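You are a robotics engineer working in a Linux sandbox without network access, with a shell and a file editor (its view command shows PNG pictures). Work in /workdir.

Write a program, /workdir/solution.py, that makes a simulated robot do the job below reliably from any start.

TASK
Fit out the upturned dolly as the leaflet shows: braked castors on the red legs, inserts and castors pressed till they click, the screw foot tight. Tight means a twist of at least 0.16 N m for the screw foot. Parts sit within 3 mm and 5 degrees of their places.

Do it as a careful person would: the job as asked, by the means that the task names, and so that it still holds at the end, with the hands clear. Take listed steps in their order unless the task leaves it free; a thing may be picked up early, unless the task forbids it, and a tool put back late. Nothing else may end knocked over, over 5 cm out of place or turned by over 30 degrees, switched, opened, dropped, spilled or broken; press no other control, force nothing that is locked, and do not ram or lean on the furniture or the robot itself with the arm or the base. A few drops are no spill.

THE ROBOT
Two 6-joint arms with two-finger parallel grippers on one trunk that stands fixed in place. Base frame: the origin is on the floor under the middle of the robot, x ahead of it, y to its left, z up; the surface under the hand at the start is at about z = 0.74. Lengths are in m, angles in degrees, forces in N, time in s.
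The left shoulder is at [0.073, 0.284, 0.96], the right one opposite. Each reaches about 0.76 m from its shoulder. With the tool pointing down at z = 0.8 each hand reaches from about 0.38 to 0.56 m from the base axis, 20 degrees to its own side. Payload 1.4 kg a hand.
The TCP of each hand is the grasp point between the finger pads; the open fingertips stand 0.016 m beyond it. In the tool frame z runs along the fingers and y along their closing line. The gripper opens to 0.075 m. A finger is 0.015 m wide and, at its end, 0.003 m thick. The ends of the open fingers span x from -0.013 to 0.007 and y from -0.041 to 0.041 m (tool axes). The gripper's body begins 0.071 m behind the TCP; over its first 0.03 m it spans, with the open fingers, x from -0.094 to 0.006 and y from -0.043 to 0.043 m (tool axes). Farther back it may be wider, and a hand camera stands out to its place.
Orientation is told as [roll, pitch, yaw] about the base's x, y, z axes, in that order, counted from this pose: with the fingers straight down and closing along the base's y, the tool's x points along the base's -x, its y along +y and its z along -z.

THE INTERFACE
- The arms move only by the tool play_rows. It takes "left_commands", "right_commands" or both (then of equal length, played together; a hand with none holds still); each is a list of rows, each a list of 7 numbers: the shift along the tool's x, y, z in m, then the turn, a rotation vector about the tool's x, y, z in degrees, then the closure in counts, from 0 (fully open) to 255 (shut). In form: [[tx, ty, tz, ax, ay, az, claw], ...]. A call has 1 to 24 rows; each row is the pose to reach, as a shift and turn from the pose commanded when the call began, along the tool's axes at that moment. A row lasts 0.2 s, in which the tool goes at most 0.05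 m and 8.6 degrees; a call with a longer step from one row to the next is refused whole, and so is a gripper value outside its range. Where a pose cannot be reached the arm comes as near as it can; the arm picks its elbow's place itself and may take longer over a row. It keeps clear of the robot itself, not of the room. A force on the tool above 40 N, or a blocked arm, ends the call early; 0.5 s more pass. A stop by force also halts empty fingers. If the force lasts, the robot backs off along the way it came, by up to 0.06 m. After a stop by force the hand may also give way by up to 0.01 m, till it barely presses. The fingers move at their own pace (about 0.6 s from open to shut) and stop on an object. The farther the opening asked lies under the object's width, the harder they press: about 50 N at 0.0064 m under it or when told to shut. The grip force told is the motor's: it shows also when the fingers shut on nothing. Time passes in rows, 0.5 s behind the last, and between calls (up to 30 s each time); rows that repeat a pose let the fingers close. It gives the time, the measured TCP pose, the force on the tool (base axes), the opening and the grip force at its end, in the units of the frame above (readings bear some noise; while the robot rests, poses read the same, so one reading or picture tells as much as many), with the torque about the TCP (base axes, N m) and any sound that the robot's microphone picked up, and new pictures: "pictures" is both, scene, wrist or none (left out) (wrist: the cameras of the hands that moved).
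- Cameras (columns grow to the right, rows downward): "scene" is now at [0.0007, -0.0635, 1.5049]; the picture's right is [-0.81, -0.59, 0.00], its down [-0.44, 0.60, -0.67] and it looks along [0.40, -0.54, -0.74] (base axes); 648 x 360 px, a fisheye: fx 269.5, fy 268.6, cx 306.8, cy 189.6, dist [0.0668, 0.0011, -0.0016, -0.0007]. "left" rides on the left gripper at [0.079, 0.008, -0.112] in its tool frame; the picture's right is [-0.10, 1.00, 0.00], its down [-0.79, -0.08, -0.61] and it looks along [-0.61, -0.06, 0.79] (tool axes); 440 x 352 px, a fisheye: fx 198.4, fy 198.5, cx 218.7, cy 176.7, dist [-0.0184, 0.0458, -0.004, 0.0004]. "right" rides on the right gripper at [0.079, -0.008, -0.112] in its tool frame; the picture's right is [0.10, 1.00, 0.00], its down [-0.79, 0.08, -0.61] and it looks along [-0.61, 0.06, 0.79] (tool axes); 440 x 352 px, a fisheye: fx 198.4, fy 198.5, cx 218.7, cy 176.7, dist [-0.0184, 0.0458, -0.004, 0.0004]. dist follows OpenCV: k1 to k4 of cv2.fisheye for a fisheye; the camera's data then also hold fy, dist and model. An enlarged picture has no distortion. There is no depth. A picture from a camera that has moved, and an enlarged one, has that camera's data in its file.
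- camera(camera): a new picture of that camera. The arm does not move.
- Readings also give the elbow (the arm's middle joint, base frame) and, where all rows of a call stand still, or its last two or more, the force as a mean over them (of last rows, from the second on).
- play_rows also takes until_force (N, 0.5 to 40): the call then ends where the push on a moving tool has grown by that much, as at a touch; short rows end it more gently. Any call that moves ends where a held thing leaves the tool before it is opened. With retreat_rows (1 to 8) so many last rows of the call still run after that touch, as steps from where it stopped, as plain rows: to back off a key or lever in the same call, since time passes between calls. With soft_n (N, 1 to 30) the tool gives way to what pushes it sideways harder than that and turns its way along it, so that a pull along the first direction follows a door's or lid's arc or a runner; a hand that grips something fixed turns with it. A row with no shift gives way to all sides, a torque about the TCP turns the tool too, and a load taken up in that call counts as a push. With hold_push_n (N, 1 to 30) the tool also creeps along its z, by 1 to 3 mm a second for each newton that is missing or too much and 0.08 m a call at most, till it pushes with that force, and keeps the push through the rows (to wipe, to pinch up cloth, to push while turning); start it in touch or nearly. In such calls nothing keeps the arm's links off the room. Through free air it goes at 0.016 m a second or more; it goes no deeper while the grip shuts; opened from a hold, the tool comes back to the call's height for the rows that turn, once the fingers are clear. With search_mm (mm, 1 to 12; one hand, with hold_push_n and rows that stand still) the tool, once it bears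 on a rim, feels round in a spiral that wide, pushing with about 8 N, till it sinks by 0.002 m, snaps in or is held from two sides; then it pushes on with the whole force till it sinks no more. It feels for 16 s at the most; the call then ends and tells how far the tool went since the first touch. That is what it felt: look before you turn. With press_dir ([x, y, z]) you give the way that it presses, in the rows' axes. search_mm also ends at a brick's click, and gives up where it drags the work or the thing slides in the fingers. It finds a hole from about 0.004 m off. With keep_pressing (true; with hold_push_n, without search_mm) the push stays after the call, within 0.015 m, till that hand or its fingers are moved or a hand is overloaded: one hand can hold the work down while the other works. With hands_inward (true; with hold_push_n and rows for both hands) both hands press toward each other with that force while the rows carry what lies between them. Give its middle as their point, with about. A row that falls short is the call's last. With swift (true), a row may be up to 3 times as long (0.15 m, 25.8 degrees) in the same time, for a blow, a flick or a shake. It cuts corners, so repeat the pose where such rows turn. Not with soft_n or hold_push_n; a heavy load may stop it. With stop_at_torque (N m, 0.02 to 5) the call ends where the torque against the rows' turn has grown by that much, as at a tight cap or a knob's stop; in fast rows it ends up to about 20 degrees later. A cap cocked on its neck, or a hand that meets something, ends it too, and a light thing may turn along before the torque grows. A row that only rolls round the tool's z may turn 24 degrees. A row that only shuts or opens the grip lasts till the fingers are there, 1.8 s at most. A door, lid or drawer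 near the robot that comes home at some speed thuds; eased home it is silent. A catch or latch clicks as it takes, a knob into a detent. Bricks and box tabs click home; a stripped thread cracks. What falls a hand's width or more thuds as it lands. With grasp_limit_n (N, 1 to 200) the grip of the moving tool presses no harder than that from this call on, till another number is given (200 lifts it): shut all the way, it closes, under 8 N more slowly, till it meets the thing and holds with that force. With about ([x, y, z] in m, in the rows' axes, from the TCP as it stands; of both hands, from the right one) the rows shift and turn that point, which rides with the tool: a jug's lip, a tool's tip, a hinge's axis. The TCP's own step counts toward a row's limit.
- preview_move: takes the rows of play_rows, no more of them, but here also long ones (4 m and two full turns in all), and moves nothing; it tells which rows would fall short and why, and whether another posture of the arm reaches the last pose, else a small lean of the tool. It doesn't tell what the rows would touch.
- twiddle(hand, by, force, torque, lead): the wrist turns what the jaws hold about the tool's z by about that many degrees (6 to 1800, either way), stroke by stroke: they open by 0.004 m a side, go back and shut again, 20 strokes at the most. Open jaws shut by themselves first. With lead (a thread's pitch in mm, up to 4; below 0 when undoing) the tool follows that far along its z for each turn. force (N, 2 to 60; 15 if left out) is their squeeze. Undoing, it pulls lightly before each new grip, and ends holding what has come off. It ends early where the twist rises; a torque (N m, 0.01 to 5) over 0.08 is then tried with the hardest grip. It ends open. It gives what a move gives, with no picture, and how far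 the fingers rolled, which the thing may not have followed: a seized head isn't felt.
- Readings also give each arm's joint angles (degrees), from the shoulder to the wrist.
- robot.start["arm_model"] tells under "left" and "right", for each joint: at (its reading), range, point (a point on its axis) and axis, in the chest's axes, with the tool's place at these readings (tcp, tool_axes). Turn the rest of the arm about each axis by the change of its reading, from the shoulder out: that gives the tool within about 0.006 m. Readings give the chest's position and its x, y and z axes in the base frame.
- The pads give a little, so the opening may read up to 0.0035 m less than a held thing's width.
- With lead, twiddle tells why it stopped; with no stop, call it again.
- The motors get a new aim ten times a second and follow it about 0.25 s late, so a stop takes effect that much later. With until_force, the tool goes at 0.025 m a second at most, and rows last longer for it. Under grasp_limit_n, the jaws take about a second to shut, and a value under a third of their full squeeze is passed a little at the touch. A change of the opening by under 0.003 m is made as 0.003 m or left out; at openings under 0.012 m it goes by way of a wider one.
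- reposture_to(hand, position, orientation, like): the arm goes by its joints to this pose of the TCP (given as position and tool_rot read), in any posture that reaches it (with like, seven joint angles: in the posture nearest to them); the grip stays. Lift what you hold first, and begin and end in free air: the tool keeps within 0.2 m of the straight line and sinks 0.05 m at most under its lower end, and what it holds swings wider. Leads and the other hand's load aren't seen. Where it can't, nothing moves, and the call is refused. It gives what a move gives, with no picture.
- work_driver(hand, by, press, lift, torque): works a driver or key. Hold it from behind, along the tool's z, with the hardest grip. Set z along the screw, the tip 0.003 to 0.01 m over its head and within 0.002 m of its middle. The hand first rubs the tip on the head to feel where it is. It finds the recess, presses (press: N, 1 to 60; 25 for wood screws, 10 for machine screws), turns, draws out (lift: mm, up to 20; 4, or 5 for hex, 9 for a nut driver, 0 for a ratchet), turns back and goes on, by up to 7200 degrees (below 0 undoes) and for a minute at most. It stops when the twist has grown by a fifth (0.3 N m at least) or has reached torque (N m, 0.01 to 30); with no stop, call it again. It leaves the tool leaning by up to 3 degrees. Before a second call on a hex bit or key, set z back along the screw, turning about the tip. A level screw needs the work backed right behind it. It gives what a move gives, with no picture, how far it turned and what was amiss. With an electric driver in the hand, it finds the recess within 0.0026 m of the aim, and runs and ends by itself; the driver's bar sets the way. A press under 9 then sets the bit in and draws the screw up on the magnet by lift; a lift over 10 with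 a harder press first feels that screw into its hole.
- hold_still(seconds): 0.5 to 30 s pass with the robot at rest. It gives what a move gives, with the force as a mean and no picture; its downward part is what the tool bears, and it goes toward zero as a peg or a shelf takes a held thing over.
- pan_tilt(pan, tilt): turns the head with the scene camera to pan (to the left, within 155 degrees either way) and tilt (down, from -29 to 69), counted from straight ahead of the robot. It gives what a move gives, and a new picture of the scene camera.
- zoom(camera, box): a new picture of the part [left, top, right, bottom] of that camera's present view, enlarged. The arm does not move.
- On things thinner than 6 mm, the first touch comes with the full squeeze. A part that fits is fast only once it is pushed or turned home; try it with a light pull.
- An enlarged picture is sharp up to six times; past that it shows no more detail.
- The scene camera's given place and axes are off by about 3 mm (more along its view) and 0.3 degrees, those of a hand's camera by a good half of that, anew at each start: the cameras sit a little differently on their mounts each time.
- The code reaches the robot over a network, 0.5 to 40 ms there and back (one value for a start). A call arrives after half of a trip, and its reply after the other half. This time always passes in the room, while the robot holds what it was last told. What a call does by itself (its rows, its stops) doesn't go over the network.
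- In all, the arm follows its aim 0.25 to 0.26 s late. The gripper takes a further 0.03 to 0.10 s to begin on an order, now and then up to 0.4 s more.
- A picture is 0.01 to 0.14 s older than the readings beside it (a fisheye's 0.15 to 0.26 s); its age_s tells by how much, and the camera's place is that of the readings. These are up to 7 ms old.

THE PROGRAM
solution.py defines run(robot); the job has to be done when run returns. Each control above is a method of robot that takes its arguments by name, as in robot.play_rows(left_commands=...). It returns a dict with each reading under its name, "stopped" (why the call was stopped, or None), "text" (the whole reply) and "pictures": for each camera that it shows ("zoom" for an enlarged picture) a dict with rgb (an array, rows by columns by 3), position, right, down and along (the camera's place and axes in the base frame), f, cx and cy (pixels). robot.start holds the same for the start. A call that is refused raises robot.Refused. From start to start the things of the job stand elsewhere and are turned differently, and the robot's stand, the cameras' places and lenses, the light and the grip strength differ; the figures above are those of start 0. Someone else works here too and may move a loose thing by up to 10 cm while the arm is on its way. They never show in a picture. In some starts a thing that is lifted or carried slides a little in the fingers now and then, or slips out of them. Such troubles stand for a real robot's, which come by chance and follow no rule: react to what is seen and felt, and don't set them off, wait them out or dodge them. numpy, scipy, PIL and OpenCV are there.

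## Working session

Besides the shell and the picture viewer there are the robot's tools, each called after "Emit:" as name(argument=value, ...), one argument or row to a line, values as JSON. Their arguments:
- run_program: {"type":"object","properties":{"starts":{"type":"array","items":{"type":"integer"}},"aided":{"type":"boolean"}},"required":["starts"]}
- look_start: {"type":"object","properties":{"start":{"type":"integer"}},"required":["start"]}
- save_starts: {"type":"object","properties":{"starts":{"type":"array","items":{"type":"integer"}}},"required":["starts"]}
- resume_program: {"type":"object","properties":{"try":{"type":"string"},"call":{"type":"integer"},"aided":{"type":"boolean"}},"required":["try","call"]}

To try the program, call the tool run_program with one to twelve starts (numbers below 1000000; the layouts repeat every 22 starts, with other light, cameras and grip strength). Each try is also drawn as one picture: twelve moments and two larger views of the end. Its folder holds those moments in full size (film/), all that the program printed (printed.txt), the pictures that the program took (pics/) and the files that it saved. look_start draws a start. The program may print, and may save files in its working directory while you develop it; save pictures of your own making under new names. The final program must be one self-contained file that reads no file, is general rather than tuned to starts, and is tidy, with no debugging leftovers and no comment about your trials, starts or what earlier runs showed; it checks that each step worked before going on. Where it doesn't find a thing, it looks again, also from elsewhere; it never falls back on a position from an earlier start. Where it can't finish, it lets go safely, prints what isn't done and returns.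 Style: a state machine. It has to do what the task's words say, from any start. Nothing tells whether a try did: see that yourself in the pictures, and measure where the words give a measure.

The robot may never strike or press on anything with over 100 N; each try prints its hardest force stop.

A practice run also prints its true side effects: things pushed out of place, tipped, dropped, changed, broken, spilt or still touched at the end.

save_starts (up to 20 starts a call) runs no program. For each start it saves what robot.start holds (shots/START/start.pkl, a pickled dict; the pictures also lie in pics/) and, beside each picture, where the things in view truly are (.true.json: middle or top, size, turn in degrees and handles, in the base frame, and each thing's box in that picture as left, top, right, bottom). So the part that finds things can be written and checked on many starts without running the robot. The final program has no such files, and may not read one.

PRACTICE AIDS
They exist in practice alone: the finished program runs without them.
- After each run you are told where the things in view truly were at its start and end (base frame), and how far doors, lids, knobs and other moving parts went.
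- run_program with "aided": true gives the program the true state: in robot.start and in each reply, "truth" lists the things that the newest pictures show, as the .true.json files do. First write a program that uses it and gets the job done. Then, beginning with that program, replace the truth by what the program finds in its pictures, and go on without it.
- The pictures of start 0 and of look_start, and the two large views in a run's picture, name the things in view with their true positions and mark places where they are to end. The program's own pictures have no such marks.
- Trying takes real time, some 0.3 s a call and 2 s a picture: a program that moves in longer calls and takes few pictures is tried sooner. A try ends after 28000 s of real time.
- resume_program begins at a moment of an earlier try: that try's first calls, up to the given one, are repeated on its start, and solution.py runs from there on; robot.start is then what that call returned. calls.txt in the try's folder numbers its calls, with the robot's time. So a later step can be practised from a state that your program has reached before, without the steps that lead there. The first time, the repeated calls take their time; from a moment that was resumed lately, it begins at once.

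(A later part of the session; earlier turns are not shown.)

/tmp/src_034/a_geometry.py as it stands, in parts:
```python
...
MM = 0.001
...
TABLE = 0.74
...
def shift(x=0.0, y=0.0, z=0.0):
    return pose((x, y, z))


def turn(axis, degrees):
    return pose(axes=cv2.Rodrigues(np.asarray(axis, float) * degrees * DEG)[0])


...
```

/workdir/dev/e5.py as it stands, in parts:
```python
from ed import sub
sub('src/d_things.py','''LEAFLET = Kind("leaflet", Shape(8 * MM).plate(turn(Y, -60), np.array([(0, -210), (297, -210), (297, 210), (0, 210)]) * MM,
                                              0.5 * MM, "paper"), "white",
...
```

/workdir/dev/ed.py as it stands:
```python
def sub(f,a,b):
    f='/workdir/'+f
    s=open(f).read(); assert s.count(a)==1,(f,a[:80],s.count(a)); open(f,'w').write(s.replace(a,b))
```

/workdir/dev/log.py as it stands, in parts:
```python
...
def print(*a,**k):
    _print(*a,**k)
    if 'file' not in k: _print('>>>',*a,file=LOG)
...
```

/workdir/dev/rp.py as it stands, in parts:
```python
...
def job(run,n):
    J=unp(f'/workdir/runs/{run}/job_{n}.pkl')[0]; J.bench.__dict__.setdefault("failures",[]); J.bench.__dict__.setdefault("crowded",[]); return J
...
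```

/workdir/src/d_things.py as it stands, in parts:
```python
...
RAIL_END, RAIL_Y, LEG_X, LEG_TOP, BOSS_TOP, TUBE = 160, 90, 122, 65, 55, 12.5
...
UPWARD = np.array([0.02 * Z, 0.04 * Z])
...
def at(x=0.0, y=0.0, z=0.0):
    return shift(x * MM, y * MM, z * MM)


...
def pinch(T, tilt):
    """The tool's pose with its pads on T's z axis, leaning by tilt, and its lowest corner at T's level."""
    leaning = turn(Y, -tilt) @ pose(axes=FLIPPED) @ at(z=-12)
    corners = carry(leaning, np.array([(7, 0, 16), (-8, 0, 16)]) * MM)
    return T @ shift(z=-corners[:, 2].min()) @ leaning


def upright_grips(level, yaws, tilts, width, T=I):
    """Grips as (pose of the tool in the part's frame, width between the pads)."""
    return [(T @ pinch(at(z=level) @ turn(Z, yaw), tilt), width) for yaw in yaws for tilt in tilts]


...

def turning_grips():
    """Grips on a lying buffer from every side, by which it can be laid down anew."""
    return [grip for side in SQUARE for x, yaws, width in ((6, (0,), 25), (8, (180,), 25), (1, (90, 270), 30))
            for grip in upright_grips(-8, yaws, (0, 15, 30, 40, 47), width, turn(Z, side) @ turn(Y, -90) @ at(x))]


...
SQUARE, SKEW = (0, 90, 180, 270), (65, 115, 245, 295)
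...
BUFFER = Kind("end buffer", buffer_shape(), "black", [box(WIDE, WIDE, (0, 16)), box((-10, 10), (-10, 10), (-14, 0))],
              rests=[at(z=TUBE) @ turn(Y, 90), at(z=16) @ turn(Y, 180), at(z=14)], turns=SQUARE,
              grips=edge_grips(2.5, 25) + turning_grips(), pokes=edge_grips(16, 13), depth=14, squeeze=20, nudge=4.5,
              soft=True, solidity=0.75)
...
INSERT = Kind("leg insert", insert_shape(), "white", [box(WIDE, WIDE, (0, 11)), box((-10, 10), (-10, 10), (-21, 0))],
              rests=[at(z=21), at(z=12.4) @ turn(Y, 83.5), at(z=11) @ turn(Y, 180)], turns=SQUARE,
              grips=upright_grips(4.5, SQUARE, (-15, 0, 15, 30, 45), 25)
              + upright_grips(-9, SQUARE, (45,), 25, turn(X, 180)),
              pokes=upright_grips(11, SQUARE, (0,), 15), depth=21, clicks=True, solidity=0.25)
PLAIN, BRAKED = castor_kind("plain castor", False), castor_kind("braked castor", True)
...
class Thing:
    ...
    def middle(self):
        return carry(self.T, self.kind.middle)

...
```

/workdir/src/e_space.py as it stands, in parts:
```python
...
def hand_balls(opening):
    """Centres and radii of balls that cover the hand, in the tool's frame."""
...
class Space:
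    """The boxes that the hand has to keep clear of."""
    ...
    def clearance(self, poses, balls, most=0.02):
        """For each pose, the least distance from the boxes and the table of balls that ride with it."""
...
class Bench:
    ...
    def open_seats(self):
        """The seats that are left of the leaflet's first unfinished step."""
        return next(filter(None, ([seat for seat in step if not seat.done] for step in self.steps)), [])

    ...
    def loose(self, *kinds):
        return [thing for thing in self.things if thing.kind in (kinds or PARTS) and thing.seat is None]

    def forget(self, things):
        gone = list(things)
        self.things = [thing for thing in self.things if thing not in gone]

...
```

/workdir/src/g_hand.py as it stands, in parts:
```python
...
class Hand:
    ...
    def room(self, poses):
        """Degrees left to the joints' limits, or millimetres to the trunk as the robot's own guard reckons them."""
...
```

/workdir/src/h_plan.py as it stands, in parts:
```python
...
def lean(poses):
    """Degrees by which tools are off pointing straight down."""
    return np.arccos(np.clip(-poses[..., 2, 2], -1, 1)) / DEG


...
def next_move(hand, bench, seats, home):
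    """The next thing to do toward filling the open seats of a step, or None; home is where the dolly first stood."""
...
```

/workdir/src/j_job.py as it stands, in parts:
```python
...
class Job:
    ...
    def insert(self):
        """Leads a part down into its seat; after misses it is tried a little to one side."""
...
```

```bash
cd /workdir; cat src/h_plan.py; ls runs | tail -3; ls runs/046*
```

```text
# ---------------------------------------------------------------- choosing grips and places

PLAY = 0.013        # by which the open fingers are wider than the part
MOST_LEAN = 53      # degrees that the tool may be off pointing down
STAND_LEAN = 78     # the same where a fallen part is only stood up in a hole
OPEN_TABLE = ((0.28, -0.7), (0.45, 0.0))    # corners of the part of the table where the hand works with ease
SLIDES = (15, 25, 33, 41)    # millimetres by which the dolly may be drawn away from the rack
SIGHT = np.array([(*np.multiply((79, -8, -172), k) + (0, 0, 5), 6) for k in np.linspace(0.15, 0.7, 9)]) * MM
LANES = Kind("lanes", None, None,
             [box((RAIL_END, RAIL_END + 70), (-26, 26), (0, 40), turn(Z, end) @ at(y=y))
              for end in (0, 180) for y in (-RAIL_Y, RAIL_Y)])


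def way_out(kind, T, gap=0.0):
    """Shifts that take a part out of its seat at T, from a gap on, and then to where it can be seen in the hand."""
    out = T[:3, 2] * max(kind.depth + 0.007 - gap, 0.015)
    return np.array([out / 2, out, out + Z * (0.006 if T[2, 2] > 0.5 else 0.045)])


class Move:
    """A part, the grip to take it by (of no width to drag it), and its goal: a seat, or else a pose on the table."""

    def __init__(self, cost, part, grip, width, seat=None, place=None):
        self.cost, self.part, self.grip, self.width, self.seat, self.place = cost, part, grip, width, seat, place


def lean(poses):
    """Degrees by which tools are off pointing straight down."""
    return np.arccos(np.clip(-poses[..., 2, 2], -1, 1)) / DEG


def askew(kind, T):
    """Degrees by which a part at T is off the nearest way in which it can rest."""
    ups = np.array([(rest @ other)[2, :3] for rest in kind.rests for other in kind.turns])
    return np.arccos(np.clip((T[..., 2, :3] @ ups.T).max(-1), -1, 1)) / DEG


def nearest_first(things, points):
    return sorted(things, key=lambda thing: np.linalg.norm(thing.middle() - points, axis=-1).min())


def best_grip(costs, part, seat=None, place=None):
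    k = costs.argmin()
    return Move(costs[k], part, part.kind.grips[k], part.kind.widths[k], seat, place)


def cheapest(moves):
    return min((move for move in moves if move and np.isfinite(move.cost)), key=lambda move: move.cost, default=None)


class Planner:
    """Weighs the ways to handle the parts as things stand; an impossible way costs infinitely much."""

    def __init__(self, hand, bench, *ignored):
        self.hand, self.bench, self.ignored = hand, bench, ignored
        self.least = 1.5 * MM if hand.part is None else -0.3 * MM    # room asked for round the fingertips
        self.spaces = functools.lru_cache(None)(self._spaces)

    def _spaces(self, part):
        """Apart from the part in hand: the dolly with its parts and the table, and all the rest."""
        work = self.bench.work()
        rest = [thing for thing in self.bench.things if thing not in (part, *work, *self.ignored)]
        return Space([thing for thing in work if thing is not part]), Space(rest, table=False)

    def effort(self, tools, widths, way, part=None, most_lean=MOST_LEAN):
        """The cost of taking or leaving a part with the tool at each of these poses; the held one gets more leeway."""
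        work, others = self.spaces(part)
        cost = np.full(len(tools), np.inf)
        retreat, spare = (0.025, 1.5) if self.hand.part and part is None else (STAND_OFF, 3)
        for width in np.unique(widths):
            which = np.flatnonzero((widths == width) & (lean(tools) < most_lean))
            poses = np.array([tools[which] @ shift(z=-back) for back in (0, 0.02, retreat)]
                             + [pose(step) @ tools[which] for step in (0 * Z, *way)])
            room = self.hand.room(poses).min(0)
            which, poses, room = which[room > spare], poses[:, room > spare], room[room > spare]
            if len(which) == 0:
                continue
            gap, touch = np.ones((2, len(which)))
            for group, balls in ((poses[:3], hand_balls(width + PLAY)), (poses[3:], hand_balls(width))):
                tips, flat = balls[:, 2] > -0.025, group.reshape(-1, 4, 4)
                free = np.minimum(others.clearance(flat, balls), work.clearance(flat, balls[~tips]))
                gap = np.minimum(gap, free.reshape(group.shape[:2]).min(0))
                touch = np.minimum(touch, work.clearance(flat, balls[tips]).reshape(group.shape[:2]).min(0))
            total = lean(tools[which]) + 2.0 * np.maximum(12 - room, 0) + 0.7 * np.maximum(12 - gap / MM, 0) ** 2
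            cost[which] = np.where((gap > 2 * MM) & (touch > self.least), total, np.inf)
        return cost

    def risk(self, tools, part):
        """The added cost of grips that the camera cannot watch, or that are much like one that has failed there."""
        cost = 40.0 * np.any([space.clearance(tools, SIGHT) < 0 for space in (*self.spaces(part), self.hand.trunk)], 0)
        for T in self.bench.failures:
            alike = 35 * (np.abs(tools[:, :3, 1] @ T[:3, 1]) > 0.85) + 20 * (tools[:, :3, 0] @ T[:3, 0] > 0.9)
            cost += alike * (np.linalg.norm(tools[:, :3, 3] - T[:3, 3], axis=1) < 0.03)
        return cost

    def taking(self, part, T=None, grips=slice(None)):
        """The cost of each grip on a part where it lies, or if it lay at T."""
        tools = (part.T if T is None else T) @ part.kind.grips[grips]
        way = part.way if T is None else UPWARD
        return self.effort(tools, part.kind.widths[grips], way, part) + self.risk(tools, part)

    def seating(self, seat, grips, widths, part=None):
        """The cost of each grip at a seat, for each turn of the part that fits there."""
        kind, T = seat.kind, self.bench.dolly.T @ seat.T
        way = way_out(kind, T)
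        gaps = self.spaces(part)[1].clearance(np.array([pose(step) @ T for step in way]), kind.balls())
        tools = (T @ kind.turns[:, None] @ grips).reshape(-1, 4, 4)
        most_lean = MOST_LEAN if seat.where and kind is not FOOT else STAND_LEAN
        cost = self.effort(tools, np.tile(widths, len(kind.turns)), way, part, most_lean)
        cost += 2 * lean(tools) * (kind is not BUFFER)
        return cost.reshape(len(kind.turns), -1) + (np.inf if gaps.min() < 3 * MM else 0)

    def fitting(self, part, seat):
        return self.seating(seat, part.kind.grips, part.kind.widths, part).min(0)

    def goals(self, part, seats):
        """The seats with the cost of each grip there; a fallen castor can also be stood in one, to be taken anew."""
        goals = [(seat, self.fitting(part, seat)) for seat in seats]
        if part.fallen() and part.kind is not FOOT:
            for (seat, cost), yaw in itertools.product(list(goals), range(0, 360, 15)):
                stand = Seat(part.kind, seat.T @ turn(Z, yaw))
                later = (self.taking(part, self.bench.dolly.T @ stand.T) + cost).min()
                goals.append((stand, self.fitting(part, stand) + later + 40))
        return goals

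    def prospects(self, part, seats):
        """For each grip, the least cost at one of the seats; with no seats, none."""
        return np.min([cost for _, cost in self.goals(part, seats)] or [0 * part.kind.widths], 0)

    def direct(self, part, seats):
        """The best way to take a part straight to one of the seats."""
        taking = self.taking(part)
        return cheapest(best_grip(taking + cost, part, seat) for seat, cost in self.goals(part, seats))

    def places(self, part):
        """Places on the table that are free for a part and well within reach, the best first."""
        dolly = self.bench.dolly.T
        grid = itertools.product(np.arange(0.22, 0.5, 0.025), np.arange(-0.76, 0.05, 0.025))
        spots = np.array([shift(*spot, TABLE) for spot in grid
                          if all(np.linalg.norm(spot - point[:2]) > 0.05 for point in self.bench.crowded)])
        kept = [Thing(LANES, dolly)] + [Thing(DOLLY, dolly @ at(x)) for x in SLIDES[1::2]]
        ball = np.array([[0, 0, 0.01, part.kind.radius]])
        free = np.minimum(self.bench.space(part, table=False).clearance(spots, ball) - 0.008,
                          Space(kept, table=False).clearance(spots, ball))
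        reach = np.linalg.norm(spots[:, :2, 3] - self.hand.arm.base[:2, 3], axis=1)
        rank = np.abs(reach - 0.39) - 3 * free + 0.2 * np.linalg.norm(spots[:, :3, 3] - part.middle(), axis=1)
        return spots[np.argsort(rank)[free[np.argsort(rank)] > 0][:12]]

    def laying(self, part, T, grips, widths):
        """The cost of each grip for laying a part down at T, for each of its turns."""
        tools = (T @ part.kind.turns[:, None] @ grips).reshape(-1, 4, 4)
        return self.effort(tools, np.tile(widths, len(part.kind.turns)), UPWARD, part).reshape(len(part.kind.turns), -1)

    def best_place(self, part, grips, widths, costs, onward):
        """Cost, grip and pose for laying a part where it is easy to take again; onward is each grip's later cost."""
        kind, again = part.kind, np.flatnonzero(np.isfinite(onward))
        best = (np.inf, 0, None)
        for rest in kind.rests[:2] if len(again) else ():
            if not np.any(lean(rest @ kind.turns[:, None] @ grips) < MOST_LEAN):
                continue
            centred = pose(-carry(rest, kind.middle) * (1, 1, 0)) @ rest
            for tried, spot in enumerate(self.places(part)):
                for T in (spot @ turn(Z, yaw) @ centred for yaw in range(0, 360, 30)):
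                    later = (self.taking(part, T, again) + onward[again]).min()
                    if later + costs.min() < best[0]:
                        cost = self.laying(part, T, grips, widths) + costs + later
                        way, grip = np.unravel_index(cost.argmin(), cost.shape)
                        best = min(best, (cost.min(), grip, T @ kind.turns[way]), key=lambda entry: entry[0])
                if tried >= 2 and np.isfinite(best[0]):
                    break
            if np.isfinite(best[0]):
                break
        return best

    def any_place(self, move):
        """Where the held part can be set down if not level: as near to a rest as the hand can hold it, or else low."""
        hand, kind = self.hand, self.hand.part.kind
        tools = np.array([hand_pose(0, 0, 0, yaw, tilt, roll) for yaw in range(0, 360, 30)
                          for tilt in range(-20, 51, 10) for roll in (-45, -20, 0, 20, 45)])
        lowest = np.min([(balls[:, :3] @ tools[:, 2, :3].T - balls[:, 3:]).min(0)
                         for balls in (hand.balls(), hand_balls(move.width + PLAY))], 0)
        middles = tools[:, :3, :3] @ carry(hand.hold, kind.middle)
        tools[:, :3, 3] = -np.c_[middles[:, :2], lowest - 1.5 * MM]
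        awkward = 3 * askew(kind, tools @ hand.hold)
        for spot in self.places(hand.part):
            cost = self.effort(spot @ tools, np.full(len(tools), move.width), UPWARD) + awkward
            if np.isfinite(cost.min()):
                place = spot @ tools[cost.argmin()] @ hand.hold
                return Move(cost.min(), hand.part, inverse(hand.hold), move.width, place=place)
        return None

    def by_the_table(self, part, seats):
        """The best way to lay a part down so that it can go to one of the seats; with no seats, just aside."""
        kind, taking = part.kind, self.taking(part)
        first = np.argsort(taking)[:min(np.isfinite(taking).sum(), 6)]
        onward = self.prospects(part, seats)
        cost, grip, T = self.best_place(part, kind.grips[first], kind.widths[first], taking[first], onward)
        if T is None:
            return None
        return Move(cost + 40, part, kind.grips[first[grip]], kind.widths[first[grip]], place=T)

    def fishing(self, part):
        """A way to lift a part by its top, however it lies; it may turn as the fingers close, and has no goal yet."""
        points = carry(part.T, part.kind.points)
        top = pose(np.r_[part.middle()[:2], points[:, 2].max() - 0.012])
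        tools = np.array([pinch(top @ turn(Z, yaw), tilt) for yaw in range(0, 360, 15) for tilt in (0, 15, 30, 45)])
        widths = np.minimum(np.ptp(points @ tools[:, :3, 1].T, axis=0).round(3) - 0.006, OPENING - PLAY)
        cost = self.effort(tools, widths, part.way, part) + self.risk(tools, part) + 4 * widths / MM
        return cheapest([Move(cost.min(), part, inverse(part.T) @ tools[cost.argmin()], widths[cost.argmin()])])

    def dragging(self, part):
        """A way to draw a part out into the open, with the fingertips pressed on its top."""
        spot = (part.T @ part.kind.head[1])[:3, 3] if part.kind.head else part.middle()
        rays = 0.007 * np.array([X, -X, Y, -Y]) - Z
        height = 1 - min(1, *(solid.first_hit(spot + Z, rays).min() for solid in part.solids()))
        tools = np.array([pinch(pose(spot + Z * height) @ turn(Z, yaw), tilt) for yaw in range(0, 360, 15)
                          for tilt in range(-30, 46, 15)])
        space, risk, moves = self.bench.space(part, table=False), self.risk(tools, part), []
        for angle in range(0, 360, 30):
            way = np.outer((0, 0.015, 0.03, 0.05), turn(Z, angle)[:3, 0])
            gaps = space.clearance(np.array([pose(step) @ part.T for step in way]), part.kind.balls())
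            if gaps.min() > max(min(gaps[0], 0) - 0.004, -0.01):
                end = (spot + way[-1])[:2]
                cost = self.effort(tools, np.zeros(len(tools)), way[1:], part) + risk
                cost += (3 * np.linalg.norm(end - np.clip(end, *OPEN_TABLE)) - 5 * gaps.sum()) / MM
                grip = inverse(part.T) @ tools[cost.argmin()]
                moves.append(Move(cost.min(), part, grip, 0, place=pose(way[-1]) @ part.T))
        return cheapest(moves)

    def onward(self, move):
        """Where the held part can go, held as it is: to its seat or place if possible, or else to a free place."""
        part, grips, widths = self.hand.part, inverse(self.hand.hold)[None], np.array([round(self.hand.arm.width, 3)])
        if move.seat is not None:
            cost = self.seating(move.seat, grips, widths)[:, 0]
            goal = self.bench.dolly.T @ move.seat.T @ part.kind.turns[cost.argmin()]
            if np.isfinite(cost.min()):
                return Move(cost.min(), part, grips[0], move.width, move.seat, goal)
        elif move.place is not None and np.isfinite(self.laying(part, move.place, grips, widths)[0, 0]):
            return move
        for seats in ([seat for seat in self.bench.open_seats() if seat.kind is part.kind], []):
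            cost, _, T = self.best_place(part, grips, widths, np.zeros(1), self.prospects(part, seats))
            if T is not None:
                return Move(cost, part, grips[0], move.width, place=T)
        return self.any_place(move)

    def poking(self, seat):
        """The best way to push a part home with the fingertips."""
        kind, T = seat.kind, self.bench.dolly.T @ seat.T
        cost = self.effort(T @ kind.pokes, kind.poke_widths, way_out(kind, T), seat.part)
        k = cost.argmin()
        return cheapest([Move(cost[k], seat.part, kind.pokes[k], kind.poke_widths[k], seat, T)])

    def best_move(self, parts, seats):
        move = cheapest(self.direct(part, seats) for part in parts)
        if move is None or move.cost > 70:
            return cheapest([move] + [self.by_the_table(part, seats) for part in parts])
        return move

    def aside(self, things, near):
        """A move that takes one of the things out of the way, the one nearest to some points first."""
        for thing in nearest_first(things, near):
            self.bench.crowded.append(thing.middle())
            move = self.by_the_table(thing, []) or self.fishing(thing)
            if move is not None:
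                return move
        return None


def seat_cost(planner, seats):
    return max(planner.seating(seat, seat.kind.grips, seat.kind.widths).min() for seat in seats)


def room_needed(hand, bench, seats, start):
    """Where to slide the dolly, at most to the last of SLIDES from its start, to free the seats; None if not at all."""
    here, small = bench.dolly.T, bench.loose(BUFFER, INSERT, RING)
    gone = (inverse(start) @ here)[0, 3] / MM
    options = [(seat_cost(Planner(hand, bench, *small), seats) - 15, None)]
    for x in SLIDES:
        if x > gone + 8:
            bench.move_dolly(here @ at(x - gone))
            if not in_the_way(bench, bench.dolly.T, bench.of(LEAFLET) + bench.of(RACK)):
                options.append((seat_cost(Planner(hand, bench, *small), seats) + 0.3 * x, bench.dolly.T))
    bench.move_dolly(here)
    return min(options, key=lambda option: option[0])[1]


def in_the_way(bench, goal, things):
    """The things that the dolly would run into on its way to the goal."""
    way = np.array([bench.dolly.T] + list(line_between(bench.dolly.T, goal, 0.01))) @ inverse(bench.dolly.T)
    swept = Space([Thing(thing.kind, T @ thing.T) for T in way for thing in bench.work()], table=False)
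    return [thing for thing in things if swept.clearance(thing.T[None], thing.kind.balls())[0] < 6 * MM]


def next_move(hand, bench, seats, home):
    """The next thing to do toward filling the open seats of a step, or None; home is where the dolly first stood."""
    kind, planner = seats[0].kind, Planner(hand, bench)
    targets = np.array([(bench.dolly.T @ seat.T)[:3, 3] for seat in seats])
    if kind is BUFFER and len(seats) == 2 and seats[0].T[0, 3] < 0:
        goal = room_needed(hand, bench, seats, home)
        if goal is not None:
            obstacles = in_the_way(bench, goal, bench.loose())
            if obstacles:
                return planner.aside(obstacles, targets)
            return cheapest([best_grip(planner.taking(bench.dolly), bench.dolly, place=goal)])
    parts = bench.loose(kind)
    move = planner.best_move(parts, seats)
    if move is None or move.cost > 160:
        near = np.r_[targets, [part.middle() for part in parts]]
        for thing in nearest_first(bench.loose(BUFFER, INSERT, RING), targets):
            if np.sort(np.linalg.norm(thing.middle() - near, axis=1))[int(thing in parts)] < 0.17:
                freed = Planner(hand, bench, thing).best_move([part for part in parts if part is not thing], seats)
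                if freed is not None and (move is None or freed.cost < move.cost - 60):
                    clearing = planner.aside([thing], near)
                    if clearing is not None:
                        return clearing
    move = move or cheapest(planner.fishing(part) for part in parts)
    if move is None:
        return cheapest(planner.dragging(part) for part in parts)
    failures = sum(np.linalg.norm(T[:3, 3] - move.part.middle()) < 0.045 for T in bench.failures)
    return (planner.dragging(move.part) if failures % 3 == 2 else None) or move
046_start5
046_start7
046_start8
runs/046_start0:
calls.txt
film
film.png
job_136.pkl
job_154.pkl
job_210.pkl
job_228.pkl
job_279.pkl
job_28.pkl
job_296.pkl
job_307.pkl
job_311.pkl
job_314.pkl
job_316.pkl
job_318.pkl
job_328.pkl
job_331.pkl
job_87.pkl
log.txt
pics
printed.txt
settle.txt
snap
solution.py

runs/046_start10:
calls.txt
film
film.png
job_108.pkl
job_111.pkl
job_114.pkl
job_116.pkl
job_119.pkl
job_122.pkl
job_125.pkl
job_146.pkl
job_165.pkl
job_189.pkl
job_207.pkl
job_209.pkl
job_227.pkl
job_26.pkl
job_283.pkl
job_303.pkl
job_321.pkl
job_338.pkl
job_354.pkl
job_370.pkl
job_386.pkl
job_401.pkl
job_416.pkl
job_432.pkl
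job_448.pkl
job_463.pkl
job_478.pkl
job_494.pkl
log.txt
pics
printed.txt
settle.txt
snap
solution.py

runs/046_start11:
calls.txt
film
film.png
job_104.pkl
job_121.pkl
job_140.pkl
job_158.pkl
job_163.pkl
job_170.pkl
job_173.pkl
job_187.pkl
job_200.pkl
job_203.pkl
job_206.pkl
job_210.pkl
job_212.pkl
job_26.pkl
job_46.pkl
job_64.pkl
job_87.pkl
log.txt
pics
printed.txt
settle.txt
snap
solution.py

runs/046_start13:
calls.txt
film
film.png
job_159.pkl
job_222.pkl
job_237.pkl
job_240.pkl
job_26.pkl
job_286.pkl
job_308.pkl
job_313.pkl
job_336.pkl
job_354.pkl
job_373.pkl
job_395.pkl
job_45.pkl
job_67.pkl
job_86.pkl
log.txt
pics
printed.txt
settle.txt
snap
solution.py

runs/046_start15:
calls.txt
film
film.png
job_114.pkl
job_130.pkl
job_132.pkl
job_148.pkl
job_164.pkl
job_183.pkl
job_200.pkl
job_216.pkl
job_235.pkl
job_253.pkl
job_29.pkl
job_49.pkl
job_66.pkl
job_82.pkl
job_98.pkl
log.txt
pics
printed.txt
settle.txt
snap
solution.py

runs/046_start17:
calls.txt
film
film.png
job_103.pkl
job_106.pkl
job_109.pkl
job_115.pkl
job_120.pkl
job_124.pkl
job_145.pkl
job_148.pkl
job_168.pkl
job_171.pkl
job_192.pkl
job_195.pkl
job_217.pkl
job_227.pkl
job_31.pkl
job_48.pkl
job_68.pkl
job_86.pkl
log.txt
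pics
printed.txt
settle.txt
snap
solution.py

runs/046_start18:
calls.txt
film
film.png
job_253.pkl
job_279.pkl
job_28.pkl
job_300.pkl
job_322.pkl
job_347.pkl
job_369.pkl
job_45.pkl
job_67.pkl
job_85.pkl
log.txt
pics
printed.txt
settle.txt
snap
solution.py

runs/046_start2:
calls.txt
film
film.png
job_127.pkl
job_25.pkl
job_43.pkl
job_71.pkl
job_91.pkl
job_98.pkl
log.txt
pics
printed.txt
settle.txt
snap
solution.py

runs/046_start3:
calls.txt
film
film.png
job_102.pkl
job_124.pkl
job_145.pkl
job_162.pkl
job_182.pkl
job_28.pkl
job_45.pkl
job_66.pkl
job_86.pkl
log.txt
pics
printed.txt
settle.txt
snap
solution.py

runs/046_start5:
calls.txt
film
film.png
job_100.pkl
job_117.pkl
job_134.pkl
job_156.pkl
job_174.pkl
job_196.pkl
job_215.pkl
job_26.pkl
job_43.pkl
job_64.pkl
job_80.pkl
job_83.pkl
log.txt
pics
printed.txt
settle.txt
snap
solution.py

runs/046_start7:
calls.txt
film
film.png
job_104.pkl
job_120.pkl
job_137.pkl
job_155.pkl
job_173.pkl
job_192.pkl
job_195.pkl
job_213.pkl
job_229.pkl
job_244.pkl
job_252.pkl
job_27.pkl
job_45.pkl
job_50.pkl
job_69.pkl
job_84.pkl
log.txt
pics
printed.txt
settle.txt
snap
solution.py

runs/046_start8:
calls.txt
film
film.png
job_107.pkl
job_124.pkl
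job_145.pkl
job_163.pkl
job_180.pkl
job_28.pkl
job_49.pkl
job_66.pkl
job_89.pkl
log.txt
pics
printed.txt
settle.txt
snap
solution.py
```

```bash
cd /workdir; grep -n "def hand_balls" -A32 src/*.py | cut -c1-170; cat > dev/w9.py <<'E'
from rp import *
S=Space([])
for lev in (2,4,8,12,16,20):
    row=[]
    for tilt in (-45,-42,-40,-38,-35,-30,40,45,47,50,52):
        T=pinch(shift(0.35,-0.3,TABLE+lev*MM),tilt); b=hand_balls(.038); b=b[b[:,2]<-.025]
        row.append('%d:%.0f'%(tilt,S.clearance(T[None],b)[0]*1e3))
    print(lev,' '.join(row))
E
cd dev; python w9.py; grep -n "FISH\|LEAVE" ../runs/046_start10/log.txt | head -20; grep -n "FISH\|LEAVE" ../runs/046_start15/log.txt | head;  grep -n "FISH\|LEAVE" ../runs/046_start17/log.txt | head -20
```

```text
src/e_space.py:14:def hand_balls(opening):
src/e_space.py-15-    """Centres and radii of balls that cover the hand, in the tool's frame."""
src/e_space.py-16-    points = []
src/e_space.py-17-    for z in (16, 9, 0, -10, -20, -31, -42, -52, -63, -74):
src/e_space.py-18-        back, thickness = (np.interp(-z, -FINGER_SECTIONS[:, 0], FINGER_SECTIONS[:, k]) for k in (1, 2))
src/e_space.py-19-        splay = (16 - z) * 0.06
src/e_space.py-20-        points += [(x, side * (opening / MM / 2 + y), z, 0) for x in np.linspace(back, 7, int(-back / 14) + 3)
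src/e_space.py-21-                   for side in (-1, 1) for y in (splay, thickness)]
src/e_space.py-22-    return np.r_[np.array(points) * MM, HAND_BALLS]
src/e_space.py-23-
src/e_space.py-24-
src/e_space.py-25-def hand_solids(T, opening):
src/e_space.py-26-    """What the hand hides from a camera."""
src/e_space.py-27-    parts = [[(x, side * (opening / MM / 2 + y), z) for z, back, thickness in rows for x in (back, 7)
src/e_space.py-28-              for y in (0, thickness)] for side in (-1, 1) for rows in (FINGER_SECTIONS[:2], FINGER_SECTIONS[1:])]
src/e_space.py-29-    parts += [list(itertools.product((-94, 7), (-48, 48), (-98, -60))),
src/e_space.py-30-              list(itertools.product((-75, -13), (-31, 31), (-220, -90)))]
src/e_space.py-31-    return [Solid(np.array(corners) * MM, grow=1.2 * MM).moved(T) for corners in parts]
src/e_space.py-32-
src/e_space.py-33-
src/e_space.py-34-class Space:
src/e_space.py-35-    """The boxes that the hand has to keep clear of."""
src/e_space.py-36-
src/e_space.py-37-    def __init__(self, things, table=True):
src/e_space.py-38-        boxes = [(thing.T @ T, half) for thing in things for T, half in thing.kind.boxes]
src/e_space.py-39-        self.boxes = [(inverse(T).astype(np.float32), half.astype(np.float32)) for T, half in boxes]
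src/e_space.py-40-        self.middles = np.array([T[:3, 3] for T, _ in boxes]).reshape(-1, 3)
src/e_space.py-41-        self.extents = np.array([np.abs(T[:3, :3]) @ half for T, half in boxes]).reshape(-1, 3)
src/e_space.py-42-        self.floor = TABLE if table else 0.0
src/e_space.py-43-
src/e_space.py-44-    def clearance(self, poses, balls, most=0.02):
src/e_space.py-45-        """For each pose, the least distance from the boxes and the table of balls that ride with it."""
src/e_space.py-46-        points = (balls[:, :3] @ np.swapaxes(poses[:, :3, :3], 1, 2) + poses[:, None, :3, 3]).astype(np.float32)
2 -45:-11 -42:-5 -40:-1 -38:3 -35:8 -30:18 40:20 45:16 47:11 50:3 52:-2
4 -45:-9 -42:-3 -40:1 -38:5 -35:10 -30:20 40:20 45:18 47:13 50:5 52:0
8 -45:-5 -42:1 -40:5 -38:9 -35:14 -30:20 40:20 45:20 47:17 50:9 52:4
12 -45:-1 -42:5 -40:9 -38:13 -35:18 -30:20 40:20 45:20 47:20 50:13 52:8
16 -45:3 -42:9 -40:13 -38:17 -35:20 -30:20 40:20 45:20 47:20 50:17 52:12
20 -45:7 -42:13 -40:17 -38:20 -35:20 -30:20 40:20 45:20 47:20 50:20 52:16
90:LOOK t=951 call=108 end buffer[ 0.53 -0.15] -> FISH cost 200 lean 15
96:LOOK t=971 call=114 end buffer[ 0.55 -0.14] -> FISH cost 131 lean 15
99:LOOK t=975 call=116 end buffer[ 0.53 -0.14] -> FISH cost 123 lean 15
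102:LOOK t=981 call=119 end buffer[ 0.53 -0.14] -> FISH cost 120 lean 15
105:LOOK t=987 call=122 end buffer[ 0.53 -0.14] -> FISH cost 139 lean 15
108:LOOK t=992 call=125 end buffer[ 0.53 -0.14] -> FISH cost 122 lean 15
118:LEAVE t=1023 call=141 
125:LOOK t=1030 call=146 end buffer[ 0.37 -0.07] -> FISH cost 88 lean 0
134:LEAVE t=1081 call=160 
141:LOOK t=1088 call=165 end buffer[ 0.37 -0.06] -> FISH cost 82 lean 0
150:LEAVE t=1147 call=183 
156:LOOK t=1160 call=189 end buffer[ 0.36 -0.06] -> FISH cost 76 lean 0
165:LEAVE t=1205 call=204 
182:LEAVE t=1245 call=224 
240:LOOK t=1744 call=283 leg insert[ 0.58 -0.15] -> FISH cost 139 lean 30
249:LEAVE t=1792 call=300 
251:LOOK t=1796 call=303 leg insert[ 0.37 -0.06] -> FISH cost 103 lean 0
259:LEAVE t=1824 call=318 
261:LOOK t=1829 call=321 leg insert[ 0.37 -0.06] -> FISH cost 76 lean 0
269:LEAVE t=1854 call=335 
37:LOOK t=135 call=49 end buffer[ 0.49 -0.44] -> FISH cost 90 lean 0
46:LEAVE t=169 call=63 
48:LOOK t=173 call=66 end buffer[ 0.34 -0.56] -> FISH cost 84 lean 0
57:LEAVE t=197 call=79 
59:LOOK t=202 call=82 end buffer[ 0.34 -0.56] -> FISH cost 84 lean 0
68:LEAVE t=226 call=95 
70:LOOK t=231 call=98 end buffer[ 0.34 -0.56] -> FISH cost 84 lean 0
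79:LEAVE t=257 call=111 
81:LOOK t=262 call=114 end buffer[ 0.35 -0.56] -> FISH cost 84 lean 0
90:LEAVE t=286 call=127 
44:LEAVE t=178 call=65 
58:LEAVE t=211 call=83 
72:LOOK t=251 call=103 leg insert[ 0.48 -0.01] -> FISH cost 103 lean 15
85:LOOK t=295 call=115 leg insert[ 0.47 -0.01] -> FISH cost 93 lean 15
95:LOOK t=332 call=124 leg insert[ 0.47 -0.01] -> FISH cost 174 lean 15
104:LEAVE t=364 call=140 
110:LOOK t=371 call=145 leg insert[ 0.35 -0.04] -> FISH cost 88 lean 0
113:LOOK t=392 call=148 leg insert[ 0.35 -0.04] -> FISH cost 84 lean 0
122:LEAVE t=421 call=163 
129:LOOK t=429 call=168 leg insert[ 0.35 -0.04] -> FISH cost 88 lean 0
132:LOOK t=451 call=171 leg insert[ 0.35 -0.03] -> FISH cost 84 lean 0
141:LEAVE t=480 call=185 
149:LOOK t=522 call=192 leg insert[ 0.35 -0.03] -> FISH cost 101 lean 0
152:LOOK t=546 call=195 leg insert[ 0.35 -0.03] -> FISH cost 88 lean 0
160:LEAVE t=573 call=208 
171:LOOK t=643 call=217 leg insert[ 0.35 -0.04] -> FISH cost 80 lean 0
```

```bash
cd /workdir; cp -r src dev/old/src_046; python - <<'E'
import sys; sys.path.insert(0,'dev')
from ed import sub
f='src/d_things.py'
sub(f,'''def turning_grips():
    """Grips on a lying buffer from every side, by which it can be laid down anew."""
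    return [grip for side in SQUARE for x, yaws, width in ((6, (0,), 25), (8, (180,), 25), (1, (90, 270), 30))
            for grip in upright_grips(-8, yaws, (0, 15, 30, 40, 47), width, turn(Z, side) @ turn(Y, -90) @ at(x))]
''','''def lying_grips(x, level, yaws, tilts, width=25):
    """Grips on a square part that lies on any of its sides, with the pads at x along its axis."""
    return [grip for side in SQUARE
            for grip in upright_grips(level, yaws, tilts, width, turn(Z, side) @ turn(Y, -90) @ at(x))]


def turning_grips():
    """Grips by which a buffer can be laid down anew, whether it lies or stands on one of its ends."""
    tilts = (0, 15, 30, 40, 47)
    return (lying_grips(6, -8, (0,), tilts) + lying_grips(8, -8, (180,), tilts)
            + lying_grips(1, -8, (90, 270), tilts, 30)
            + lying_grips(3, -4, (180,), (-40,)) + lying_grips(8, -4, (0,), (-40,)))
''')
sub(f,'''              rests=[at(z=21), at(z=12.4) @ turn(Y, 83.5), at(z=11) @ turn(Y, 180)], turns=SQUARE,
              grips=upright_grips(4.5, SQUARE, (-15, 0, 15, 30, 45), 25)
              + upright_grips(-9, SQUARE, (45,), 25, turn(X, 180)),
''','''              rests=[at(z=21), at(z=12.4) @ turn(Y, 83.5), at(z=TUBE) @ turn(Y, 90), at(z=11) @ turn(Y, 180)],
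              turns=SQUARE,
              grips=upright_grips(4.5, SQUARE, (-15, 0, 15, 30, 45), 25) + upright_grips(2.5, SQUARE, (-40,), 25)
              + lying_grips(5, -7, (0, 180), (0, 15, 30)) + lying_grips(0, -4, (180,), (-40,)),
''')
sub('src/h_plan.py','kind.rests[:2] if','kind.rests[:3] if')
E
grep -n "rests" src/*.py | cut -c1-200; dev/build.sh; cd dev; cat > w10.py <<'E'
from rp import *
def play(J,kind,steps=4):
    B=J.bench
    for k in range(steps):
        seats=B.open_seats(); t0=time.time(); m=next_move(J.hand,B,seats,J.home)
        if m is None: print('  none'); return
        print('  ',m.part.kind.name,m.part.middle().round(3),'z',m.part.T[:3,2].round(2),'cost %.0f'%m.cost,'lean %.0f'%lean(m.part.T@m.grip),'->',m.seat and m.seat.where,None if m.place is None else (m.place[:3,3].round(3),m.place[:3,2].round(2),'lean %.0f'%lean(m.place@m.grip)),'%.1fs'%(time.time()-t0))
        if m.place is None: return
        m.part.T=m.place; m.part.way=UPWARD
for run,n,kind in (('046_start10',283,INSERT),('046_start10',303,INSERT),('046_start17',145,INSERT),('046_start15',49,BUFFER),('046_start15',66,BUFFER),('046_start10',146,BUFFER)):
    if len(sys.argv)>1 and sys.argv[1]!=f'{run}_{n}': continue
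    J=job(run,n); J.bench.failures=[]; print(run,n,[s.where for s in J.bench.open_seats()],[(t.kind.name,t.T[:3,2].round(2)) for t in J.bench.loose(kind)]); play(J,kind)
    if kind is INSERT and n==303:
        J=job(run,n); J.bench.failures=[]; p=J.bench.loose(INSERT)[0]; p.T=shift(*p.middle()[:2],TABLE)@turn(Z,20)@INSERT.rests[3]; print('upside down'); play(J,kind)
    if kind is BUFFER and n==66:
        J=job(run,n); J.bench.failures=[]; p=[p for p in J.bench.loose(BUFFER) if abs(p.T[2,2])>.9][0]; p.T=shift(*p.middle()[:2],TABLE)@turn(Z,20)@BUFFER.rests[2]; print('stem down'); play(J,kind)
E
for a in 046_start10_283 046_start10_303 046_start17_145 046_start15_49 046_start15_66 046_start10_146; do (timeout 200 python w10.py $a > /tmp/w10_$a.txt 2>&1 &) ; done; sleep 45; cat /tmp/w10_*.txt; nproc
```

```text
src/d_things.py:179:    def __init__(self, name, shape, colour, boxes, rests=(I,), turns=(0,), grips=(), pokes=(), depth=0, squeeze=200,
src/d_things.py:181:        self.name, self.shape, self.colour, self.boxes, self.rests = name, shape, colour, boxes, rests
src/d_things.py:200:                rests=[at(z=18.9) @ turn(X, roll) for roll in (95.8, -95.8)], grips=castor_grips(),
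src/d_things.py:219:              rests=[at(z=TUBE) @ turn(Y, 90), at(z=16) @ turn(Y, 180), at(z=14)], turns=SQUARE,
src/d_things.py:227:            rests=[at(z=8.6) @ turn(Y, 78.2)], turns=range(0, 360, 45),
src/d_things.py:237:              rests=[at(z=21), at(z=12.4) @ turn(Y, 83.5), at(z=TUBE) @ turn(Y, 90), at(z=11) @ turn(Y, 180)],
src/f_find.py:47:    points = GROUND + Z * carry(kind.rests[0], kind.middle)[2]
src/f_find.py:68:    """The ways a thing of that kind can lie in one of its rests with its middle over a place."""
src/f_find.py:81:            T = turn(Z, yaw) @ turn(Y, tilt) @ turn(Z, spin) @ kind.rests[0]
src/f_find.py:137:             for rest in (I, *kind.rests) for yaw in range(0, 360, 15)]
src/f_find.py:160:             for rest in (kind.rests if upset else kind.rests[:1])]
src/h_plan.py:36:    ups = np.array([(rest @ other)[2, :3] for rest in kind.rests for other in kind.turns])
src/h_plan.py:160:        for rest in kind.rests[:3] if len(again) else ():
2490 solution.py
046_start10 146 ['red corner 1', 'red corner 2'] [('end buffer', array([-0.55,  0.83,  0.  ])), ('end buffer', array([-0.31,  0.95, -0.  ])), ('end buffer', array([-0.22,  0.98, -0.  ])), ('end buffer', array([-0.,  0., -1.]))]
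   end buffer [ 0.21  -0.724  0.752] z [-0.31  0.95 -0.  ] cost 40 lean 0 -> None (array([ 0.219, -0.735,  0.752]), array([1., 0., 0.]), 'lean 0') 7.6s
   end buffer [ 0.22  -0.735  0.752] z [1. 0. 0.] cost 0 lean 0 -> red corner 1 None 1.2s
046_start10 283 ['blue corner 1', 'blue corner 2', 'red corner 1', 'red corner 2'] [('leg insert', array([ 0.01, -0.  ,  1.  ])), ('leg insert', array([0.  , 0.01, 1.  ])), ('leg insert', array([0., 0., 1.])), ('leg insert', array([ 0.04, -0.99,  0.11]))]
   leg insert [ 0.351 -0.579  0.756] z [0. 0. 1.] cost 0 lean 0 -> blue corner 1 None 3.4s
046_start10 303 ['blue corner 1', 'blue corner 2', 'red corner 1', 'red corner 2'] [('leg insert', array([ 0.01, -0.  ,  1.  ])), ('leg insert', array([0.  , 0.01, 1.  ])), ('leg insert', array([0., 0., 1.])), ('leg insert', array([-0.97,  0.22,  0.11]))]
   leg insert [ 0.351 -0.579  0.756] z [0. 0. 1.] cost 0 lean 0 -> blue corner 1 None 3.4s
upside down
   leg insert [ 0.351 -0.579  0.756] z [0. 0. 1.] cost 0 lean 0 -> blue corner 1 None 1.9s
046_start15 49 ['red corner 1', 'red corner 2'] [('end buffer', array([-0.01,  1.  ,  0.  ])), ('end buffer', array([-0.57, -0.82, -0.  ])), ('end buffer', array([0.5 , 0.87, 0.  ])), ('end buffer', array([-0.,  0., -1.]))]
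   end buffer [ 0.235 -0.72   0.753] z [0.5  0.87 0.  ] cost 53 lean 0 -> None (array([ 0.346, -0.559,  0.752]), array([-0.87, -0.5 ,  0.  ]), 'lean 0') 7.8s
   end buffer [ 0.345 -0.56   0.752] z [-0.87 -0.5   0.  ] cost 12 lean 0 -> red corner 1 None 1.5s
046_start15 66 ['red corner 1', 'red corner 2'] [('end buffer', array([-0.01,  1.  ,  0.  ])), ('end buffer', array([-0.57, -0.82, -0.  ])), ('end buffer', array([0.5 , 0.87, 0.  ])), ('end buffer', array([-0.,  0., -1.]))]
   end buffer [ 0.235 -0.72   0.753] z [0.5  0.87 0.  ] cost 53 lean 0 -> None (array([ 0.219, -0.735,  0.752]), array([1., 0., 0.]), 'lean 0') 8.1s
   end buffer [ 0.22  -0.735  0.752] z [1. 0. 0.] cost 12 lean 0 -> red corner 1 None 1.4s
stem down
   end buffer [ 0.235 -0.72   0.753] z [0.5  0.87 0.  ] cost 53 lean 0 -> None (array([ 0.219, -0.735,  0.752]), array([1., 0., 0.]), 'lean 0') 4.7s
   end buffer [ 0.22  -0.735  0.752] z [1. 0. 0.] cost 12 lean 0 -> red corner 1 None 1.0s
046_start17 145 ['blue corner 1', 'blue corner 2', 'red corner 1', 'red corner 2'] [('leg insert', array([-0., -0.,  1.])), ('leg insert', array([0., 0., 1.])), ('leg insert', array([0., 0., 1.])), ('leg insert', array([0.3 , 0.85, 0.42]))]
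   leg insert [ 0.298 -0.589  0.756] z [0. 0. 1.] cost 0 lean 0 -> blue corner 1 None 3.5s
2
```

```bash
cd /workdir/dev; python - <<'E'
s=open('w10.py').read()
s=s.replace("    B=J.bench\n","    B=J.bench\n    odd=[p for p in B.loose(kind) if (p.T[2,2]<.9 if kind is INSERT else abs(p.T[2,2])>.9)]\n    B.forget([p for p in B.loose(kind) if p is not odd[0]])\n",1)
open('w10.py','w').write(s)
E
for a in 046_start10_283 046_start10_303 046_start17_145; do timeout 100 python w10.py $a; done > /tmp/wa.txt 2>&1 &
for a in 046_start15_49 046_start15_66 046_start10_146; do timeout 100 python w10.py $a; done > /tmp/wb.txt 2>&1; wait; cat /tmp/wa.txt /tmp/wb.txt | cut -c1-220; sed -n 64,90p ../src/f_find.py; sed -n 150,175p ../src/f_find.py
```

```text
046_start10 283 ['blue corner 1', 'blue corner 2', 'red corner 1', 'red corner 2'] [('leg insert', array([ 0.01, -0.  ,  1.  ])), ('leg insert', array([0.  , 0.01, 1.  ])), ('leg insert', array([0., 0., 1.])), ('leg inse
   leg insert [ 0.577 -0.149  0.752] z [ 0.04 -0.99  0.11] cost 139 lean 30 -> None None 1.6s
046_start10 303 ['blue corner 1', 'blue corner 2', 'red corner 1', 'red corner 2'] [('leg insert', array([ 0.01, -0.  ,  1.  ])), ('leg insert', array([0.  , 0.01, 1.  ])), ('leg insert', array([0., 0., 1.])), ('leg inse
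   leg insert [ 0.37  -0.061  0.753] z [-0.97  0.22  0.11] cost 151 lean 43 -> None (array([ 0.37 , -0.06 ,  0.761]), array([0., 0., 1.]), 'lean 40') 2.6s
   leg insert [ 0.37  -0.06   0.756] z [0. 0. 1.] cost 0 lean 0 -> blue corner 1 None 0.3s
upside down
   leg insert [ 0.375 -0.67   0.756] z [ 0.  0. -1.] cost 91 lean 0 -> None None 2.1s
046_start17 145 ['blue corner 1', 'blue corner 2', 'red corner 1', 'red corner 2'] [('leg insert', array([-0., -0.,  1.])), ('leg insert', array([0., 0., 1.])), ('leg insert', array([0., 0., 1.])), ('leg insert', array([
   leg insert [ 0.347 -0.035  0.753] z [0.3  0.85 0.42] cost 88 lean 0 -> None None 2.9s
046_start15 49 ['red corner 1', 'red corner 2'] [('end buffer', array([-0.01,  1.  ,  0.  ])), ('end buffer', array([-0.57, -0.82, -0.  ])), ('end buffer', array([0.5 , 0.87, 0.  ])), ('end buffer', array([-0.,  0., -1.]
   end buffer [ 0.485 -0.441  0.755] z [-0.  0. -1.] cost 90 lean 0 -> None None 1.6s
046_start15 66 ['red corner 1', 'red corner 2'] [('end buffer', array([-0.01,  1.  ,  0.  ])), ('end buffer', array([-0.57, -0.82, -0.  ])), ('end buffer', array([0.5 , 0.87, 0.  ])), ('end buffer', array([-0.,  0., -1.]
   end buffer [ 0.344 -0.559  0.757] z [-0.  0. -1.] cost 84 lean 0 -> None None 1.7s
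stem down
   end buffer [ 0.344 -0.559  0.755] z [0. 0. 1.] cost 174 lean 50 -> None (array([ 0.221, -0.609,  0.752]), array([-0.87, -0.5 ,  0.  ]), 'lean 40') 6.2s
   end buffer [ 0.22  -0.61   0.752] z [-0.87 -0.5   0.  ] cost 12 lean 0 -> red corner 1 None 0.3s
046_start10 146 ['red corner 1', 'red corner 2'] [('end buffer', array([-0.55,  0.83,  0.  ])), ('end buffer', array([-0.31,  0.95, -0.  ])), ('end buffer', array([-0.22,  0.98, -0.  ])), ('end buffer', array([-0.,  0., 
   end buffer [ 0.366 -0.068  0.755] z [-0.  0. -1.] cost 88 lean 0 -> None None 5.6s
    return axes.T @ belief((across, across, height), (tilt, tilt, spin)) @ axes


def poses_about(kind, rest, place):
    """The ways a thing of that kind can lie in one of its rests with its middle over a place."""
    period, middle = 360 // len(kind.turns) if abs(rest[2, 2]) > 0.99 else 360, carry(rest, kind.middle)
    return [shift(place[0], place[1], TABLE) @ turn(Z, yaw) @ shift(-middle[0], -middle[1]) @ rest
            for yaw in range(0, period, 15 if kind.radius < 0.1 else 6)]


def propped_poses(kind, view, place):
    """Poses of a part that leans on something or lies on top of it, with its middle in line with a place."""
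    poses = []
    leanings = [(0, 0.027), (15, 0.02), (25, 0), (48, 0)] + [(70, 0), (90, 0), (80, 0.03)] * (kind is RING)
    spins = range(0, 90 if kind is RING else 360, 30)
    for tilt, above in leanings:
        for yaw, spin in itertools.product(range(0, 360, 30) if tilt else (0,), spins):
            T = turn(Z, yaw) @ turn(Y, tilt) @ turn(Z, spin) @ kind.rests[0]
            middle = carry(T, kind.middle)
            height = TABLE + above + middle[2] - carry(T, kind.points)[:, 2].min()
            poses.append(pose(view.at_height(view.pixels(place), height) - middle) @ T)
    return poses


def spun(thing):
    """A thing's pose, turned about the upright through its middle in all the ways that look different."""
    period = 360 // len(thing.kind.turns) if abs(thing.T[2, 2]) > 0.9 else 360
    reach, fits = min(0.55 * kind.radius / MM, 70), []
    if kind.head:
        places = [view.at_height(view.pixels(place), TABLE + height) for height in (0.015, 0.04, 0.07, 0.1)]
        fit = locate_by_head(kind, places, view, blockers)
        if fit is None:
            return None
        fits, place, reach = [(fit, None)], view.at_height(view.pixels(carry(fit.T, kind.middle)), place[2]), 8
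    elif upset:
        fits = [(locate(kind, propped_poses(kind, view, place), view, blockers, reach, True), None)]
    fits += [(locate(kind, poses_about(kind, rest, place), view, blockers, reach), rest)
             for rest in (kind.rests if upset else kind.rests[:1])]
    fits = [(fit, rest) for fit, rest in fits
            if fit and fit.good(kind.likeness) and (kind not in PARTS or convincing(kind, fit, view, tone))]
    if not fits:
        return None
    fit, rest = max(fits, key=lambda entry: entry[0].share - 0.08 * (entry[1] is None))
    sunk = max(TABLE - 0.004 - carry(fit.T, kind.points)[:, 2].min(), 0)
    thing = Thing(kind, levelled(view, fit.T, fit.T[2, 3] + sunk if rest is None else TABLE + rest[2, 3]))
    thing.propped = rest is None
    return None if kind is PLAIN and castor_sort(fit.T, view, blockers) is BRAKED else thing


def search(kind, view, blockers, count, upset=False):
    """Up to count things of a kind that lie on the table and are not among the blockers."""
    found, tone = [], table_tone(view, blockers)
    if tone is None:
```

```bash
cd /workdir/dev; cat > w11.py <<'E'
from rp import *
J=job('046_start15',66); J.bench.failures=[]; S=Space([])
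for kind,rest in ((BUFFER,1),(BUFFER,2),(INSERT,3)):
    T=shift(.344,-.559,TABLE)@turn(Z,20)@kind.rests[rest]; tools=T@kind.grips; k=np.flatnonzero(lean(tools)<53)
    b=hand_balls(.038); tips=b[:,2]>-.025
    print(kind.name,rest,lean(tools[k]).round(),(S.clearance(tools[k],b[tips])*1e3).round(1),(S.clearance(tools[k],b[~tips])*1e3).round(1),J.hand.room(tools[k][None])[0].round())
    L=shift(.344,-.559,TABLE)@kind.rests[0 if kind is BUFFER else 2]; tl=(L@kind.turns[:,None]@kind.grips[k]).reshape(-1,4,4); tl=tl[lean(tl)<53]
    print('   lay',lean(tl).round(),(S.clearance(tl,b[tips])*1e3).round(1),(S.clearance(tl,b[~tips])*1e3).round(1))
E
python w11.py
```

```text
end buffer 1 [50. 50. 50. 50. 50. 43. 50. 43. 50. 43. 50. 43. 50. 50. 50. 50.] [-10.5 -10.5 -10.5 -10.5  -1.6   1.6  -1.6   1.6  -1.6   1.6  -1.6   1.6   5.1   5.1   5.1   5.1] [-29.8 -29.8 -29.8 -29.8 -20.9  -7.3 -20.9  -7.3 -20.9  -7.3 -20.9  -7.3   6.2   6.2   6.2   6.2] [-90. -90.  20. -27. -18.  -4. -90. -90.  20.  20. -29. -27. -25. -90.  20.  20.]
   lay [40. 40. 47. 40. 40. 40. 47. 40. 40. 40. 47. 40. 40. 40. 47. 40.] [13.5  4.5  4.5  8.5 13.5  4.5  4.5  8.5 13.5  4.5  4.5  8.5 13.5  4.5  4.5  8.5] [20.  20.  13.1  5.3 20.  20.  13.1  5.3 20.  20.  13.1  5.3 20.  20.  13.1  5.3]
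end buffer 2 [50. 43. 50. 43. 50. 43. 50. 43. 50. 50. 50. 50.] [10.4 13.6 10.4 13.6 10.4 13.6 10.4 13.6 14.1 14.1 14.1 14.1] [-8.9  4.7 -8.9  4.7 -8.9  4.7 -8.9  4.7 15.2 15.2 15.2 15.2] [ 20.  20. -90. -90. -18.  -5. -29. -27.  20. -90. -25.  20.]
   lay [40. 47. 40. 40. 47. 40. 40. 47. 40. 40. 47. 40.] [4.5 4.5 8.5 4.5 4.5 8.5 4.5 4.5 8.5 4.5 4.5 8.5] [20.  13.1  5.3 20.  13.1  5.3 20.  13.1  5.3 20.  13.1  5.3]
leg insert 3 [50. 50. 50. 50.] [3.1 3.1 3.1 3.1] [4.2 4.2 4.2 4.2] [-25. -90.  20.  20.]
   lay [40. 40. 40. 40.] [8.5 8.5 8.5 8.5] [5.3 5.3 5.3 5.3]
```

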